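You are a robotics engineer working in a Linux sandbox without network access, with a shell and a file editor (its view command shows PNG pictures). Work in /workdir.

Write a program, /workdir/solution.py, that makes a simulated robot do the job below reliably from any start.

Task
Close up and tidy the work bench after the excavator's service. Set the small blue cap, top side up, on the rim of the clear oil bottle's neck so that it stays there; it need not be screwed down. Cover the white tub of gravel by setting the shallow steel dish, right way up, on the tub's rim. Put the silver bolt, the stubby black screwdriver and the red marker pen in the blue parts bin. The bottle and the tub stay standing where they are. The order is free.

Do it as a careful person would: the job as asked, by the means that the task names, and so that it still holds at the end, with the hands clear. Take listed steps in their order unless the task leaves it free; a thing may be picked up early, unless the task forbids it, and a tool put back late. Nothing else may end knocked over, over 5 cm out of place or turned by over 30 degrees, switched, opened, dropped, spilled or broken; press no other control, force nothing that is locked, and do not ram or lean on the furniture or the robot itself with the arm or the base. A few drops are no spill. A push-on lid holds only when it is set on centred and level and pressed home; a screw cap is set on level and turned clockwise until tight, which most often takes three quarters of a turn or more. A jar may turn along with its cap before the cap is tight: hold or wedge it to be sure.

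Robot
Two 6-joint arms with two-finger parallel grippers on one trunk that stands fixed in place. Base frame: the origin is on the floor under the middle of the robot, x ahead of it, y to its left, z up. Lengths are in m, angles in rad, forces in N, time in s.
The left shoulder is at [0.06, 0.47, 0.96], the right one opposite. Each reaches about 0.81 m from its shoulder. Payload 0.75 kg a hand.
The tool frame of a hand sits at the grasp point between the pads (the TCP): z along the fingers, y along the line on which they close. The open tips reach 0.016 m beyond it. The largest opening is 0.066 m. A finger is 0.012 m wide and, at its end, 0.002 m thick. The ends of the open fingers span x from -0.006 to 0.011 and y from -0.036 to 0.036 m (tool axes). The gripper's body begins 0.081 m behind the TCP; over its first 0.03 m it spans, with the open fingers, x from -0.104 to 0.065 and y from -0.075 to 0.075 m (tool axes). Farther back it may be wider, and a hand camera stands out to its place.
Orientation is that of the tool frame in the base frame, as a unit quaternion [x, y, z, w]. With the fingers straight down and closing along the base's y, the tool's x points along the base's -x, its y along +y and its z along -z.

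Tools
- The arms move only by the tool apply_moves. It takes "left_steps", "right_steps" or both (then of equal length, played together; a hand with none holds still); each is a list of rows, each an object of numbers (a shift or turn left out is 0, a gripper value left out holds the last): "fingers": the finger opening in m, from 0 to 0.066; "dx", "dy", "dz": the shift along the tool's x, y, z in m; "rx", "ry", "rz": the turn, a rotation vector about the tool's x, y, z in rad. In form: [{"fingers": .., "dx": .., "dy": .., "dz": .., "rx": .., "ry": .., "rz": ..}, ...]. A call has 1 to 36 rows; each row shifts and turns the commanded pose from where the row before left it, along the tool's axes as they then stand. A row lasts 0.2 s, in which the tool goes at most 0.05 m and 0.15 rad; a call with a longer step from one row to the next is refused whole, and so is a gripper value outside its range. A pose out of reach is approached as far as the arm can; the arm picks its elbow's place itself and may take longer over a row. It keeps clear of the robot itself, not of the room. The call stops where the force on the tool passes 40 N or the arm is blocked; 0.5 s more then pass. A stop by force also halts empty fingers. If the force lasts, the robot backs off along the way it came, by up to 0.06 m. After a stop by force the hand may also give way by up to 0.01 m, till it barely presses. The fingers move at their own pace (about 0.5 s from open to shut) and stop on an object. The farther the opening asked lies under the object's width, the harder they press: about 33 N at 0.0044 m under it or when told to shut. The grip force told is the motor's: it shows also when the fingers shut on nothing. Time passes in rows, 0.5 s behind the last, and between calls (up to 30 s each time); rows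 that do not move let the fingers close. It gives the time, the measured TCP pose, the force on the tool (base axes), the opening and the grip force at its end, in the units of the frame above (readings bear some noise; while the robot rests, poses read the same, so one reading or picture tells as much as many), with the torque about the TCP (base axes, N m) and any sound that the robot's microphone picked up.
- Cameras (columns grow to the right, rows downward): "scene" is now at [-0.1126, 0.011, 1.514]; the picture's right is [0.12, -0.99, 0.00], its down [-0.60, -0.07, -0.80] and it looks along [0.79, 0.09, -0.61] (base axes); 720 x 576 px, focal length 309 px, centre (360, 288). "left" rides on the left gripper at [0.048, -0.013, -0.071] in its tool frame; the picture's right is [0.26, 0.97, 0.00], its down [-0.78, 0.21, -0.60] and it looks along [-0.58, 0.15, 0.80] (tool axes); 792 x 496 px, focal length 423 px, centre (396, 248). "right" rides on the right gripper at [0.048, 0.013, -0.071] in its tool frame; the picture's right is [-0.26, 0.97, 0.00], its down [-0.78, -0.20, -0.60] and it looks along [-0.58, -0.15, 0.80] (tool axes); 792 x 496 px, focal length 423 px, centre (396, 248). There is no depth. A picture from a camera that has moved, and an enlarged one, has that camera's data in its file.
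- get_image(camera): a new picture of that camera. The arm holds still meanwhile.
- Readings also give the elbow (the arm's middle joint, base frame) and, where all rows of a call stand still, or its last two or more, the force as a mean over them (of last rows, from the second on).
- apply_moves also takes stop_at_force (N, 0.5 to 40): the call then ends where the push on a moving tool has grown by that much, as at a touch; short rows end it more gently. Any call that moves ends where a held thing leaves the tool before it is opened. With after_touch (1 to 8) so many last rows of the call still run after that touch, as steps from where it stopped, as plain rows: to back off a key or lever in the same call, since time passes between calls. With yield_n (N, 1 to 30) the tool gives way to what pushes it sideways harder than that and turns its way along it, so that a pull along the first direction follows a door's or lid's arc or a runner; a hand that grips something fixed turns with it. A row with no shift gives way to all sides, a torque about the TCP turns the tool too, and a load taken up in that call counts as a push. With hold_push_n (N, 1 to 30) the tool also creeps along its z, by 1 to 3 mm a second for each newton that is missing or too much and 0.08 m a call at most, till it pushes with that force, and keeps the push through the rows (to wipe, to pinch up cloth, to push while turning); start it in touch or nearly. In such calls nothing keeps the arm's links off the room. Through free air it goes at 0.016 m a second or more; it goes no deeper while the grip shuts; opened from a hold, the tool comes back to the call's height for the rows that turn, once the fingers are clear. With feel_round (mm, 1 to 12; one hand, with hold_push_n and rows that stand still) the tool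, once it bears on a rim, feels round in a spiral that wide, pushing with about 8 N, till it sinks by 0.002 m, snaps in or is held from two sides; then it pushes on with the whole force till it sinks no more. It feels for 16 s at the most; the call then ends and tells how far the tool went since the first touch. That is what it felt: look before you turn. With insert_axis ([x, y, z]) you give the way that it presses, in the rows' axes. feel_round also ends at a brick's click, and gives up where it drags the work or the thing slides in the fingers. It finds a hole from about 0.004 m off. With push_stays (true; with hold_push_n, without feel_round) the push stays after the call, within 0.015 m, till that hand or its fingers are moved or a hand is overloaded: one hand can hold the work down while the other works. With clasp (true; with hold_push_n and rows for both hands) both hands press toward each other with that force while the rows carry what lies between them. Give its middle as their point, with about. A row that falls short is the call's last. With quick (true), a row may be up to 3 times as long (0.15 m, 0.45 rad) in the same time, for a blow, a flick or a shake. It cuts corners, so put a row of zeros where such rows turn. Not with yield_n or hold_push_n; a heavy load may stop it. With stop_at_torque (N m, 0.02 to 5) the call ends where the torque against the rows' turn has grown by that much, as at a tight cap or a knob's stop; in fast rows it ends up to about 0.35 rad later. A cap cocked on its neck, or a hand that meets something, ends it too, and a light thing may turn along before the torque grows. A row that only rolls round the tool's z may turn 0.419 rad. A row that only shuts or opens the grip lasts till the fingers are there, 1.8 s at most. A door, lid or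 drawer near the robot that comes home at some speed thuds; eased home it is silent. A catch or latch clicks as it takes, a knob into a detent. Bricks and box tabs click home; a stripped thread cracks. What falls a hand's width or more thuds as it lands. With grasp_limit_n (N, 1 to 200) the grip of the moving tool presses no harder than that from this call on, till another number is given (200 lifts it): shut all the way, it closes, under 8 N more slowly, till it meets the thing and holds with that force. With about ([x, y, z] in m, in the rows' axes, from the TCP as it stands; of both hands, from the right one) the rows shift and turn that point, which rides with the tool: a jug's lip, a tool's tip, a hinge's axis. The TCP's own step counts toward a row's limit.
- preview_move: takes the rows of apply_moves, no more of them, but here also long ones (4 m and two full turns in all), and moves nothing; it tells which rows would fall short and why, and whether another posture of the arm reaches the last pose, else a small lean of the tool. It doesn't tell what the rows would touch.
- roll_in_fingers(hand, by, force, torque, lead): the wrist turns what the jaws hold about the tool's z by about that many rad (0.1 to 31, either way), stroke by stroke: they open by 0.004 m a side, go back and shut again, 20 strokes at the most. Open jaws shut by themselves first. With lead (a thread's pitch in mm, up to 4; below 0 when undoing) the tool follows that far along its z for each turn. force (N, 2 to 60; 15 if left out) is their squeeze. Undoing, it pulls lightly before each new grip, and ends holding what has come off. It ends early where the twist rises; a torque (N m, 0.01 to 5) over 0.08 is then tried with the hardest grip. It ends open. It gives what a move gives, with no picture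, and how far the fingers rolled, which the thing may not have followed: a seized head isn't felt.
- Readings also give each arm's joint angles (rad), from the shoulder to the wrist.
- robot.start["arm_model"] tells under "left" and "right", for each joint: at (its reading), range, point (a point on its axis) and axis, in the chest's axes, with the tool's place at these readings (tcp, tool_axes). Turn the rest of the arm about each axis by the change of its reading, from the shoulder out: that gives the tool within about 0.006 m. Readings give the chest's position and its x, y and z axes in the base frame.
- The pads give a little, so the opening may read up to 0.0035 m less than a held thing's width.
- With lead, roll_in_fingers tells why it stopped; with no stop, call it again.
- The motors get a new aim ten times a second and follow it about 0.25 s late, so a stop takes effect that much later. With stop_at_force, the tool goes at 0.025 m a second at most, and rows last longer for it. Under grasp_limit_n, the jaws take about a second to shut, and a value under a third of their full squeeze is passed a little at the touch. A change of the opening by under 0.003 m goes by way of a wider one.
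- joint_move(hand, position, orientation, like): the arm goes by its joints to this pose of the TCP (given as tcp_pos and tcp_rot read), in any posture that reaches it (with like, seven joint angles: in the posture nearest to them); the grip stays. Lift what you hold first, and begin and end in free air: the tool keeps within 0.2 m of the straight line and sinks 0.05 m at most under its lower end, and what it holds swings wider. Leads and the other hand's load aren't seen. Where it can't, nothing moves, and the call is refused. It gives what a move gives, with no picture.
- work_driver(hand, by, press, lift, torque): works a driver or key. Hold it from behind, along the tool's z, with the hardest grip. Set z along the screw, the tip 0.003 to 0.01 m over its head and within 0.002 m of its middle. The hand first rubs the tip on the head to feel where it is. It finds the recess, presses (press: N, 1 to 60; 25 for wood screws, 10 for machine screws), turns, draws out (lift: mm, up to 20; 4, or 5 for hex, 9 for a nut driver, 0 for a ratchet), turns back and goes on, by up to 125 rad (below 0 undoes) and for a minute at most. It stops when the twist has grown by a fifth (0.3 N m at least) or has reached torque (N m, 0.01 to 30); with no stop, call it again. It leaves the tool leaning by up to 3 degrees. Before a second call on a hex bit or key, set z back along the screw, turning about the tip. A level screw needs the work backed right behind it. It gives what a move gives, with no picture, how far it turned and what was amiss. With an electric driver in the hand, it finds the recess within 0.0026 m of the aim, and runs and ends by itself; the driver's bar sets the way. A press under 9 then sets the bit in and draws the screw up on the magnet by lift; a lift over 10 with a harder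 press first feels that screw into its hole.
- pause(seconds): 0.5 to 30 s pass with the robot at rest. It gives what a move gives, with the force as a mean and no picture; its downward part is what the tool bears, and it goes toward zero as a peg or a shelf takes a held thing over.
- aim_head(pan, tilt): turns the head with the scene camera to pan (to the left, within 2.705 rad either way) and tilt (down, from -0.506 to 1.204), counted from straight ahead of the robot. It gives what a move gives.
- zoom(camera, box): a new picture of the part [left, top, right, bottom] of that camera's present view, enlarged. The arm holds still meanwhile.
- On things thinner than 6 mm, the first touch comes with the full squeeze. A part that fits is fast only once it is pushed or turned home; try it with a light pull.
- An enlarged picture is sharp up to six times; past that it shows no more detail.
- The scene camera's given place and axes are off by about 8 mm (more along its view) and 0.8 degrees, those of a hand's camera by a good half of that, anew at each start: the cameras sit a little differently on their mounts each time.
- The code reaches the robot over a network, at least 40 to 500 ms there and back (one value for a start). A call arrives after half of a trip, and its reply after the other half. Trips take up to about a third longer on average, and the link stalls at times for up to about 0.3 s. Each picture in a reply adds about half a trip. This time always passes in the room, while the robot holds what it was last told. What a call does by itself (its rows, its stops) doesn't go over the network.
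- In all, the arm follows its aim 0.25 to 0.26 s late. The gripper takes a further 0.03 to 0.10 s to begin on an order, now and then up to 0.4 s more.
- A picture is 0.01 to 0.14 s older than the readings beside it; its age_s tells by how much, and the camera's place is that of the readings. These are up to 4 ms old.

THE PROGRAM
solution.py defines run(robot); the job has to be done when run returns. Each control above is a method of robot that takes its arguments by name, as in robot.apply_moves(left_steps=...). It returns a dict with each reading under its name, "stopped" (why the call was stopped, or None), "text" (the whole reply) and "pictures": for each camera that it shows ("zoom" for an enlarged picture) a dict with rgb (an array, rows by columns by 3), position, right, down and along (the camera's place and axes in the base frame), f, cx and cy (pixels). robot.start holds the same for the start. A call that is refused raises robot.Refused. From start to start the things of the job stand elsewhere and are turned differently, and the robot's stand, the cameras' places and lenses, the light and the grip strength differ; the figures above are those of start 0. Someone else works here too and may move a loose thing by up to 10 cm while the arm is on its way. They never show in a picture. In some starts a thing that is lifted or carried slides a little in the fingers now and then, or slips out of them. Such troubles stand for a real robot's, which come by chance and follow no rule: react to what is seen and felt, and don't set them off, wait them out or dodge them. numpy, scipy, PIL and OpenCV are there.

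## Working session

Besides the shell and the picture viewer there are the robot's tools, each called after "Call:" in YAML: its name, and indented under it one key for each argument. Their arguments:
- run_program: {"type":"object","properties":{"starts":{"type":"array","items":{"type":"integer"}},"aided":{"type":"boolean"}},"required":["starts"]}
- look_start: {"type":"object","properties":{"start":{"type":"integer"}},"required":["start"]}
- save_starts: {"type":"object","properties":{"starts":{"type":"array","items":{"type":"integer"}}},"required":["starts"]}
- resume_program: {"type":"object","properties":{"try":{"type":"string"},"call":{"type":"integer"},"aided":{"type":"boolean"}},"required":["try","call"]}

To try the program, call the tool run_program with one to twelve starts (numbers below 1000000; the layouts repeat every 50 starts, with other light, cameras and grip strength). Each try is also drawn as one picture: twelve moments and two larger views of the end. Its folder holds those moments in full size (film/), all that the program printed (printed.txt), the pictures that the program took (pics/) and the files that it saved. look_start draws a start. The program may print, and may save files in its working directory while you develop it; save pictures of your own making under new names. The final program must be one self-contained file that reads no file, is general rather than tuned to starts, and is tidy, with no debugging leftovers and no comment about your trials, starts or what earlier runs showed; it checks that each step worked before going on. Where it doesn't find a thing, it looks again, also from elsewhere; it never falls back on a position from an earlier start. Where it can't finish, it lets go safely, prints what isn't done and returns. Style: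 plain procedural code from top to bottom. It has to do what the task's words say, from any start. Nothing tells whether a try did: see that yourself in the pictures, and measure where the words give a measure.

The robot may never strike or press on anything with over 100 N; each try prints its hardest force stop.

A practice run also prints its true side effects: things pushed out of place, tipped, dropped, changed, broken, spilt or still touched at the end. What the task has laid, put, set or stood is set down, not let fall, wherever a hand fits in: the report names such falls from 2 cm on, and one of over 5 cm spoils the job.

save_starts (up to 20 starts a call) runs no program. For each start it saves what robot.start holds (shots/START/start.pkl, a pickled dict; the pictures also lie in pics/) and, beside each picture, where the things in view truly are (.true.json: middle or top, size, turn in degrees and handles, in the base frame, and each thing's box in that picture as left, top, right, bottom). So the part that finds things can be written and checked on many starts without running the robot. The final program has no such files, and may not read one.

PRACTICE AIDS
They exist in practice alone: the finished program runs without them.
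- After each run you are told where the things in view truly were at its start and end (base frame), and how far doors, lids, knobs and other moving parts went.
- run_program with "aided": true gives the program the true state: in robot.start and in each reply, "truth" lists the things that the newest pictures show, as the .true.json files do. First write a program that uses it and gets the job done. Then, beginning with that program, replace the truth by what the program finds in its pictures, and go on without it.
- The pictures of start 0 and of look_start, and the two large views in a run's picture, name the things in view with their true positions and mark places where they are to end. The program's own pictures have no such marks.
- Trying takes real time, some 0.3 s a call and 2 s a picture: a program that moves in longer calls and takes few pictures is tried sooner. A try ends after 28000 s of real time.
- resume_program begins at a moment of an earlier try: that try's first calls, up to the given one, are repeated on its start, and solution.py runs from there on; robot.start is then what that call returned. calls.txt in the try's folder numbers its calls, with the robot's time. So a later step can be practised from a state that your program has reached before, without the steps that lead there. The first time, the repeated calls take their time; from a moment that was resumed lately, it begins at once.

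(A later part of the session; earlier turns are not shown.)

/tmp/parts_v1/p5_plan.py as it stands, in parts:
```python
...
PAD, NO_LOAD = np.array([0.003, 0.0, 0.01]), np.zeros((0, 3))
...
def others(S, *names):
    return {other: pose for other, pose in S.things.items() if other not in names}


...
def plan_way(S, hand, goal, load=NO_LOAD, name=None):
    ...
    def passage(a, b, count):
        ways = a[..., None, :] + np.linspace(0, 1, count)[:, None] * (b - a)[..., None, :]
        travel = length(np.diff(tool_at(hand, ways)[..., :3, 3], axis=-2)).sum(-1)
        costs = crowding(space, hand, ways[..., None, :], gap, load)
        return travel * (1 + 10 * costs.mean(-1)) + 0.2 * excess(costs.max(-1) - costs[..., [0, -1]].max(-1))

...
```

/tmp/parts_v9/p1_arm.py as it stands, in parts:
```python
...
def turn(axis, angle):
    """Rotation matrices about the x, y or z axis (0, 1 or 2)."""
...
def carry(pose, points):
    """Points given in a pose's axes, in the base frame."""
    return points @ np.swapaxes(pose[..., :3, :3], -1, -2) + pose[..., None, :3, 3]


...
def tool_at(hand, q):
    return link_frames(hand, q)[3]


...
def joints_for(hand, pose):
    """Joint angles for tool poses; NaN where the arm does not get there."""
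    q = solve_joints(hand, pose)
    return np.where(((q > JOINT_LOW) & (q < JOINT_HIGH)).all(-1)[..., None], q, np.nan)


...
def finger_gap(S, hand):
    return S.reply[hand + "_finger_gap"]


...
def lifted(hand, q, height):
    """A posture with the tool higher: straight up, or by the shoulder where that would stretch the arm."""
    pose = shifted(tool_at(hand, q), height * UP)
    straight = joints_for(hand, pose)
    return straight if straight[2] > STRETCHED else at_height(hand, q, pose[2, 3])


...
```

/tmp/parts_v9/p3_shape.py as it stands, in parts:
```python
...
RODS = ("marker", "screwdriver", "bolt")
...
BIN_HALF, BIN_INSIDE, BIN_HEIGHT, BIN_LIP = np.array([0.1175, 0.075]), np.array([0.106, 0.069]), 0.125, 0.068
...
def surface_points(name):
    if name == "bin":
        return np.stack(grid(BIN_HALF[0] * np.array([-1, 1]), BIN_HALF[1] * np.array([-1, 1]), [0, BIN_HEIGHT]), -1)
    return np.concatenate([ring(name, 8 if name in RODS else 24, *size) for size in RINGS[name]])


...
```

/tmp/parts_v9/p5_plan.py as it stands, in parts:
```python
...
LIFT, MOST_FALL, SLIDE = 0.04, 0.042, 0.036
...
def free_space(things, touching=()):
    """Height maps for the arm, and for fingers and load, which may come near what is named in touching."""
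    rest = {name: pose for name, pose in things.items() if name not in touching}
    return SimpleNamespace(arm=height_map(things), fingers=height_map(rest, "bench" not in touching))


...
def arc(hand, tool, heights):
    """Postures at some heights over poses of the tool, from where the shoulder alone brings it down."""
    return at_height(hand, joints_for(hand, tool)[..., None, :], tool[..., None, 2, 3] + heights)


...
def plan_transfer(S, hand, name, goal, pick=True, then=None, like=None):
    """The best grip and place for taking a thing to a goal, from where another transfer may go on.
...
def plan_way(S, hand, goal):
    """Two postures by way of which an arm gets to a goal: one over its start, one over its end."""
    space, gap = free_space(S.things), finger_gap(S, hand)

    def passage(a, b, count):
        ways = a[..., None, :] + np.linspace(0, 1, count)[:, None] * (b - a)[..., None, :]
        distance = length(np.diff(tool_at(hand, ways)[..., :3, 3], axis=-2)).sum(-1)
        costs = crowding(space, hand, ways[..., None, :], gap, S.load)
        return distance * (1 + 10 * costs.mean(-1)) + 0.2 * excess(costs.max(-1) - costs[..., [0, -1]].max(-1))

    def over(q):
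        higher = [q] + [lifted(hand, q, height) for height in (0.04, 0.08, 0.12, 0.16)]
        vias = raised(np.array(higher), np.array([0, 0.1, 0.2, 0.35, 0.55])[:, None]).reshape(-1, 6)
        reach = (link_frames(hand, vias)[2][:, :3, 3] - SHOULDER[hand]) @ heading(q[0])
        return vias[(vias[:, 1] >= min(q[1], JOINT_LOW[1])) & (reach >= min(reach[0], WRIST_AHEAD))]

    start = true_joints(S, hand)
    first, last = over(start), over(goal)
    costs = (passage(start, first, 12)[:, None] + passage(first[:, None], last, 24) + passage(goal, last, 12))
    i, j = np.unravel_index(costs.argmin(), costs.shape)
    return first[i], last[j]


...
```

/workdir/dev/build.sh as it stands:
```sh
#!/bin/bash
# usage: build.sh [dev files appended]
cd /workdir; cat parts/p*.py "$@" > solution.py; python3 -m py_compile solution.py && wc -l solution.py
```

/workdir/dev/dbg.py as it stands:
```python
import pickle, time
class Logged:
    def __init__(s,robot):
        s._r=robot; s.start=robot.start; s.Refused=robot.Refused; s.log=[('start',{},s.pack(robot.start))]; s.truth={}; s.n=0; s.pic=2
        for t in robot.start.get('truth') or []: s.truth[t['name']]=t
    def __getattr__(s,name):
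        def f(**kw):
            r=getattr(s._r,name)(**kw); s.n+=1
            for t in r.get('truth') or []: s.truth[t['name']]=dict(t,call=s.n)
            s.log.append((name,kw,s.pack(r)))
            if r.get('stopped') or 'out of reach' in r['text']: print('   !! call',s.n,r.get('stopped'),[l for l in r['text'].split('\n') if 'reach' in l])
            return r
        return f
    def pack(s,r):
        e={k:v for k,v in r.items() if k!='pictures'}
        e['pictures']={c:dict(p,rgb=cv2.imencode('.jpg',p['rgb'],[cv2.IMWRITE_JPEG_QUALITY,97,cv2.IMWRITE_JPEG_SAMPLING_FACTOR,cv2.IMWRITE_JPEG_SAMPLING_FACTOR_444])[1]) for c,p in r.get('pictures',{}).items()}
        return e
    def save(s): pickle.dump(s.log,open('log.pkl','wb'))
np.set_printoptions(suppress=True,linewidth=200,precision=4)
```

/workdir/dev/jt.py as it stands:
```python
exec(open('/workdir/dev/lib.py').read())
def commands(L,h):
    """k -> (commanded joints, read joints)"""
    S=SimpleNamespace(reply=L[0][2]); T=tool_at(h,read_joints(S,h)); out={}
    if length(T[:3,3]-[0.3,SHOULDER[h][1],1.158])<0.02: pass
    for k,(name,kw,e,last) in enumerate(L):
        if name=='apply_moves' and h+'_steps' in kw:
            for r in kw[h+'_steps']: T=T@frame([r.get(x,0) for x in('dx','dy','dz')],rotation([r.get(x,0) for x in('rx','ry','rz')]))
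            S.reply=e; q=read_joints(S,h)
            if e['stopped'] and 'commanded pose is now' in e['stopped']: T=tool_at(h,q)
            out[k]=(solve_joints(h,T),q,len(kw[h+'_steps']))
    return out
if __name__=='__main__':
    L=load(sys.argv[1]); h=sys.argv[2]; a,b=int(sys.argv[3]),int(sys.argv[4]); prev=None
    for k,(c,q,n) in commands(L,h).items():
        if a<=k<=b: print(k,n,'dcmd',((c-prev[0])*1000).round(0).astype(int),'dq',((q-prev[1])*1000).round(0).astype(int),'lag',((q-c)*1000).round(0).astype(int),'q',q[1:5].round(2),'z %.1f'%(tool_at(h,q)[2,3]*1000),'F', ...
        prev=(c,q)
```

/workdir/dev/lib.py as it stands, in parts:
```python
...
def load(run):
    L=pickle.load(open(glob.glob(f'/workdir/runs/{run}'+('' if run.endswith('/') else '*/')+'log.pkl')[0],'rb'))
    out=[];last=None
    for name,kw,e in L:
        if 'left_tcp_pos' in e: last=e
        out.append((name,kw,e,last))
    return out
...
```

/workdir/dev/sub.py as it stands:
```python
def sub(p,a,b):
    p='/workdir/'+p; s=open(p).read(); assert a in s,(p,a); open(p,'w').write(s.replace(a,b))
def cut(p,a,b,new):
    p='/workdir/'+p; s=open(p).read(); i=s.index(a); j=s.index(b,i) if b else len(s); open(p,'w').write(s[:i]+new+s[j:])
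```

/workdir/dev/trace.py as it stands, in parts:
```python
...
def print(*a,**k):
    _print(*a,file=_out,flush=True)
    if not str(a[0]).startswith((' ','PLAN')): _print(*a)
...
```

View /workdir/view/m.png

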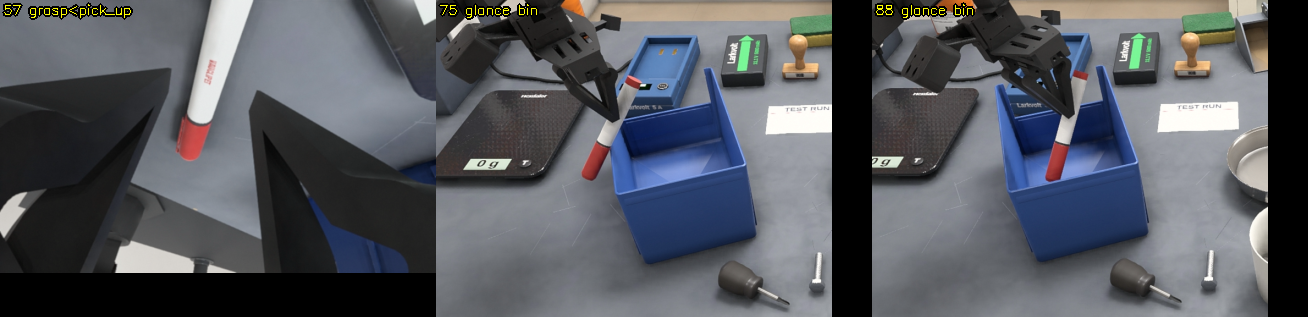

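```bash
cd /workdir && python3 - <<'E'
exec(open('/workdir/dev/sub.py').read())
sub('parts/p5_plan.py','''    space, gap = free_space(S.things), finger_gap(S, hand)

    def passage(a, b, count):''','''    space, gap = free_space(S.things), finger_gap(S, hand)
    # A rod may swivel between the pads, so it crosses the bench with room to hang down.
    swivels = (-1.4, -0.7, 0.7, 1.4) if S.held in RODS else ()
    hanging = np.concatenate([S.load] + [(S.load[::4] - PAD) @ turn(1, angle) + PAD for angle in swivels])

    def passage(a, b, count, load=S.load):''')
sub('parts/p5_plan.py','ways[..., None, :], gap, S.load)','ways[..., None, :], gap, load)')
sub('parts/p5_plan.py','''    costs = (passage(start, first, 12)[:, None] + passage(first[:, None], last, 24) + passage(goal, last, 12))''',
'''    costs = passage(start, first, 12)[:, None] + passage(first[:, None], last, 24, hanging) + passage(goal, last, 12)''')
E
cat > /tmp/w.py <<'E'
exec(open('/workdir/dev/lib.py').read())
import time
for run in ('029_start134','029_start138','028_start126','029_start128','028_start118'):
    st=pickle.load(open(f'/workdir/runs/{run}/states.pkl','rb'))
    k=sorted(st)[1 if run.endswith('134') else 0]
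    S=SimpleNamespace(**pickle.loads(st[k]))
    for name in RODS:
        plan=plan_transfer(S,'left',name,'bin')
        if plan.cost>45: print(run,name,'blocked'); continue
        T=SimpleNamespace(**vars(S)); T.things=others(S,name); T.load=carry(np.linalg.inv(plan.hold),surface_points(name))
        q0=lifted('left',joints_for('left',S.things[name]@plan.grip),LIFT)
        globals()['true_joints']=lambda S,h:q0
        globals()['finger_gap']=lambda S,h:0.016
        q1=arc('left',plan.target@plan.hold,BIN_HEIGHT+0.015)[0]
        out=[]
        for held in (None,name):
            T.held=held; t=time.time(); a,b=plan_way(T,'left',q1)
            out.append('%s %s %.1fs'%(tool_at('left',a)[:3,3].round(2),tool_at('left',b)[:3,3].round(2),time.time()-t))
        print(run[-3:],name[:5],tool_at('left',q0)[:3,3].round(2),tool_at('left',q1)[:3,3].round(2),'|',' | '.join(out))
E
python3 /tmp/w.py
```

```text
134 marke [0.49 0.56 0.96] [0.49 0.31 1.07] | [0.47 0.56 1.08] [0.48 0.32 1.11] 0.6s | [0.46 0.56 1.12] [0.46 0.32 1.16] 0.5s
134 screw [0.36 0.16 0.96] [0.55 0.3  1.07] | [0.35 0.18 1.11] [0.55 0.3  1.07] 0.5s | [0.35 0.18 1.11] [0.52 0.31 1.16] 0.6s
134 bolt [0.39 0.07 0.96] [0.58 0.3  1.07] | [0.39 0.07 1.05] [0.57 0.31 1.11] 0.6s | [0.39 0.07 1.05] [0.57 0.31 1.11] 0.6s
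138 marke [0.56 0.5  0.96] [0.71 0.33 1.08] | [0.56 0.5  1.04] [0.7  0.33 1.12] 0.9s | [0.56 0.5  1.08] [0.67 0.34 1.2 ] 0.8s
138 screw [0.44 0.3  0.96] [0.69 0.31 1.07] | [0.42 0.31 1.1 ] [0.69 0.31 1.07] 0.8s | [0.41 0.31 1.12] [0.67 0.31 1.15] 1.0s
138 bolt [0.51 0.07 0.96] [0.7  0.31 1.07] | [0.51 0.08 1.06] [0.69 0.32 1.11] 0.9s | [0.51 0.08 1.06] [0.69 0.32 1.13] 0.7s
126 marke [0.42 0.32 0.96] [0.33 0.14 1.07] | [0.4  0.33 1.09] [0.33 0.14 1.07] 0.6s | [0.39 0.33 1.13] [0.31 0.16 1.15] 0.6s
126 screw [ 0.28 -0.07  0.96] [0.37 0.14 1.07] | [ 0.28 -0.05  1.08] [0.37 0.14 1.11] 0.6s | [ 0.27 -0.04  1.14] [0.36 0.15 1.12] 0.6s
126 bolt [ 0.31 -0.16  0.96] [0.37 0.15 1.07] | [ 0.3  -0.15  1.07] [0.37 0.15 1.11] 0.7s | [ 0.3  -0.15  1.07] [0.36 0.16 1.12] 0.7s
128 marke [0.59 0.48 0.96] [0.63 0.3  1.07] | [0.58 0.48 1.06] [0.62 0.3  1.11] 0.8s | [0.54 0.48 1.17] [0.61 0.31 1.15] 0.7s
128 screw [0.51 0.13 0.97] [0.63 0.26 1.08] | [0.51 0.14 1.06] [0.63 0.26 1.12] 0.8s | [0.49 0.15 1.15] [0.62 0.26 1.14] 0.7s
128 bolt [ 0.46 -0.04  0.96] [0.67 0.25 1.07] | [ 0.46 -0.04  0.96] [0.65 0.25 1.13] 0.9s | [ 0.46 -0.04  1.  ] [0.65 0.25 1.13] 0.7s
118 marke [0.33 0.59 0.96] [0.46 0.41 1.07] | [0.32 0.58 1.07] [0.46 0.41 1.11] 0.3s | [0.3  0.57 1.13] [0.46 0.41 1.15] 0.3s
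118 screw [0.3  0.23 0.96] [0.45 0.42 1.07] | [0.29 0.24 1.07] [0.44 0.43 1.1 ] 0.5s | [0.29 0.24 1.11] [0.43 0.43 1.14] 0.5s
118 bolt [0.39 0.12 0.96] [0.43 0.43 1.07] | [0.39 0.12 1.04] [0.43 0.43 1.11] 0.5s | [0.38 0.13 1.09] [0.43 0.43 1.11] 0.5s
```

```bash
cd /workdir && sed -n '/^PLAN.*dish/,/on rim/p' runs/029_start133/trace.txt | cut -c1-130 | head -20; python3 dev/jt.py 029_start133/ left 231 241 | cut -c1-190;  sed -n '/^PLAN.*cap/,/Trying/p' runs/029_start137/trace.txt | grep -vE " aim | neck " | sed -E 's/yaw -?[0-9]+ //g; s/ gap.*//' | cut -c1-120 | head -40
```

```text
PLAN 216 dish left tub 14.1 [ 0.18  0.51  0.83  0.63  0.    0.    0.   -0.82  0.    0.    0.    0.  ] T[dish 0.620 0.060 0.921 yaw
PLAN 216 dish left tub 14.1 [ 0.18  0.51  0.83  0.63  0.    0.    0.   -0.82  0.    0.    0.    0.  ] T[dish 0.620 0.060 0.921 yaw
   220 expect dish left sc 0.60 sh 0.75 there err [4.7 0.4 0. ] yaw 0 tilt 0/0
   221 aim [1.4 0.3] above 31.0
   225 lower left 0.5 T[dish 0.620 0.060 0.921 yaw -90 tilt 0 @225] 
   226 aim [0.6 0.2] above 5.3
   227 expect dish left sc 0.65 sh 0.72 there err [4.1 0.5 0. ] yaw 0 tilt 0/0
   229 lower left 0.5 T[dish 0.620 0.060 0.921 yaw -90 tilt 0 @229] 
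   232 load dish True sc 0.65 sh 0.43 err [11.9 -1.4 -4. ] yaw 0 tilt 5/6 gap 0.0037 [-37.8  56.6  44.4]
   !! call 235 stopped in row 3 (left hand): the force on the tool passed its limit at 40 N (the readings are from after the stop)
   236 load dish False sc 0.58 sh 0.43 err [ 8.2 -6.5 -3.7] yaw 0 tilt 3/4 gap 0.0037 [-37.8  56.6  44.4]
   237 expect tub None sc 0.77 sh 0.53 there err [ 5.   0.6 -0.5] yaw 0 tilt 0/0
   237 aim [-0.1  0.3] above 32.5
   !! call 239 stopped in row 4 (left hand): the force on the tool passed its limit at 40 N (the readings are from after the stop)
   239 miss 14
   240 lower left -3.6 T[dish 0.536 -0.091 1.013 yaw -143 tilt 4 @240] T[tub 0.540 -0.100 0.943 yaw -90 tilt 0 @240]
   240 aim [0.8 0.7] above 4.4
   244 lower left 14.0 T[dish 0.539 -0.093 0.998 yaw -141 tilt 2 @244] T[tub 0.540 -0.100 0.942 yaw -90 tilt 0 @244]
   246 let go T[dish 0.539 -0.093 0.996 yaw -141 tilt 0 @246] T[tub 0.540 -0.100 0.943 yaw -90 tilt 0 @246]
   250 on rim dish err [ 4.7  0.  -0.7] yaw 0 tilt 1/0 True T[dish 0.539 -0.093 0.996 yaw -141 tilt 0 @250] T[tub 0.540 -0.100 0.9
231 5 dcmd [   0 -114    4    1   -1   -1] dq [  1 -59   0  -2   2   6] lag [ 0 58 -2  0  3 14] q [0.72 1.03 0.82 1.08] z 954.2 F [13.5, -14.5, -6.1]
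233 6 dcmd [   1 -165    6    1   -2   -2] dq [   3 -171   10   -5   -5    1] lag [ 2 52  2 -6  0 17] q [0.55 1.04 0.81 1.07] z 1054.1 F [9.4, -8.7, -4.1]
234 8 dcmd [ -50  257 -411 -565 -145  973] dq [ -52  226 -417 -545 -127  962] lag [ 0 21 -5 14 17  6] q [0.78 0.62 0.27 0.95] z 1047.3 F [-10.6, 12.6, -4.6]
235 3 dcmd [ 5  8 12 -7 17 24] dq [  5 -13  17 -21   0  18] lag [0 0 0 0 0 0] q [0.77 0.64 0.24 0.95] z 1048.1 F [-21.5, 25.3, -12.4]
238 3 dcmd [ 0 48  1  0  0  0] dq [ -1  54 -10  -2   9   4] lag [ -1   6 -11  -3   9   4] q [0.82 0.63 0.24 0.95] z 1014.1 F [-16.1, 17.5, -8.3]
239 4 dcmd [-1 -6 -6  9  1 -1] dq [  0 -12   5  11  -8  -5] lag [0 0 0 0 0 0] q [0.81 0.64 0.25 0.95] z 1021.6 F [4.8, -5.4, 2.7]
240 3 dcmd [ 0 10  0  0  0  0] dq [ 0  0  4  2 -2  3] lag [  0 -10   4   2  -2   3] q [0.81 0.64 0.26 0.94] z 1020.0 F [4.0, -4.3, 4.6]
241 3 dcmd [0 9 0 0 0 0] dq [ 1  8  5 -2  3  0] lag [  0 -10   9   0   2   2] q [0.82 0.65 0.25 0.95] z 1011.5 F [-17.4, 19.2, -5.3]
PLAN 259 cap right bottle 3.2 [-0.66 -0.13 -0.63  0.78  0.    0.    0.    1.97  0.    0.    0.    0.  ] T[cap 0.540 -0.5
   263 expect cap right sc 0.81 sh 1.00 there err [3.5 3.3 0. ] tilt 0/0
   269 lower left -0.7 T[cap 0.540 -0.500 0.908 tilt 0 @269] 
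   271 expect cap right sc 0.81 sh 1.00 there err [3.6 4.  0. ] tilt 0/0
   275 lower left -1.2 T[cap 0.540 -0.500 0.908 tilt 0 @275] 
   278 load cap True sc 0.77 sh 1.00 err [ 3.4  3.6 -0.5] tilt 4/4
   282 load cap True sc 0.78 sh 1.00 err [2.4 3.4 1.2] tilt 6/6
   283 expect bottle None sc 0.77 sh 1.00 there err [3.8 2.8 0. ] tilt 0/0
   289 lower left -1.1 T[cap 0.453 -0.495 1.102 tilt 3 @289] T[bottle 0.459 -0.496 0.994 tilt 0 @289]
   290 load cap True sc 0.77 sh 1.00 err [2.4 3.2 0.9] tilt 2/3
   291 lower left -0.8 T[cap 0.454 -0.495 1.099 tilt 2 @291] T[bottle 0.459 -0.496 0.994 tilt 0 @291]
   297 load cap True sc 0.77 sh 1.00 err [2.8 2.7 1.2] tilt 2/3
   299 lower left -0.8 T[cap 0.457 -0.495 1.098 tilt 3 @299] T[bottle 0.459 -0.496 0.994 tilt 0 @299]
   305 load cap True sc 0.76 sh 1.00 err [2.5 3.4 0.3] tilt 2/2
   314 lower left -0.2 T[cap 0.456 -0.495 1.099 tilt 3 @314] T[bottle 0.459 -0.496 0.994 tilt 0 @314]
   316 load cap True sc 0.77 sh 1.00 err [2.3 2.1 0.7] tilt 2/3
   316 lower left -1.6 T[cap 0.457 -0.495 1.098 tilt 3 @316] T[bottle 0.459 -0.496 0.994 tilt 0 @316]
   320 lower left 7.1 T[cap 0.460 -0.497 1.097 tilt 3 @320] T[bottle 0.459 -0.496 0.994 tilt 0 @320]
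   321 load cap True sc 0.77 sh 1.00 err [2.5 2.6 0.2] tilt 2/3
   321 lower left -3.0 T[cap 0.460 -0.497 1.097 tilt 3 @321] T[bottle 0.459 -0.496 0.994 tilt 0 @321]
   327 load cap True sc 0.73 sh 1.00 err [2.1 2.3 0.6] tilt 1/1
   334 lower left -0.3 T[cap 0.454 -0.496 1.099 tilt 2 @334] T[bottle 0.459 -0.496 0.994 tilt 0 @334]
   340 load cap True sc 0.77 sh 1.00 err [2.7 2.7 0.4] tilt 2/2
   340 lower left 0.6 T[cap 0.455 -0.496 1.100 tilt 2 @340] T[bottle 0.459 -0.496 0.994 tilt 0 @340]
   346 load cap True sc 0.75 sh 1.00 err [2.1 2.7 0.8] tilt 3/3
   347 lower left 0.5 T[cap 0.457 -0.496 1.100 tilt 3 @347] T[bottle 0.459 -0.496 0.994 tilt 0 @347]
   352 lower left 6.1 T[cap 0.458 -0.496 1.096 tilt 2 @352] T[bottle 0.460 -0.496 0.994 tilt 0 @352]
   353 load cap True sc 0.77 sh 1.00 err [2.5 3.1 0.5] tilt 2/2
   362 lower left -1.0 T[cap 0.455 -0.496 1.099 tilt 2 @362] T[bottle 0.459 -0.496 0.994 tilt 0 @362]
   365 load cap True sc 0.74 sh 1.00 err [2.7 2.8 0.6] tilt 3/3
   367 lower left -2.0 T[cap 0.461 -0.496 1.097 tilt 3 @367] T[bottle 0.459 -0.496 0.994 tilt 0 @367]
   373 load cap True sc 0.76 sh 1.00 err [2.7 3.1 1.1] tilt 2/2
   381 lower left -0.7 T[cap 0.458 -0.496 1.099 tilt 3 @381] T[bottle 0.459 -0.496 0.994 tilt 0 @381]
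   387 load cap True sc 0.77 sh 1.00 err [2.3 3.  0.6] tilt 2/3
   387 lower left -1.7 T[cap 0.458 -0.496 1.098 tilt 3 @387] T[bottle 0.459 -0.496 0.994 tilt 0 @387]
   395 lower left 6.5 T[cap 0.460 -0.495 1.096 tilt 3 @395] T[bottle 0.459 -0.496 0.994 tilt 0 @395]
Trying again: the cap does not come to rest where it should.
```

```bash
cd /workdir && dev/build.sh dev/dbg.py dev/trace.py && awk 'length>120' parts/*.py | wc -l; find runs -name log.pkl -path '*02[0-7]_*' -delete
```

```text
1897 solution.py
0
```

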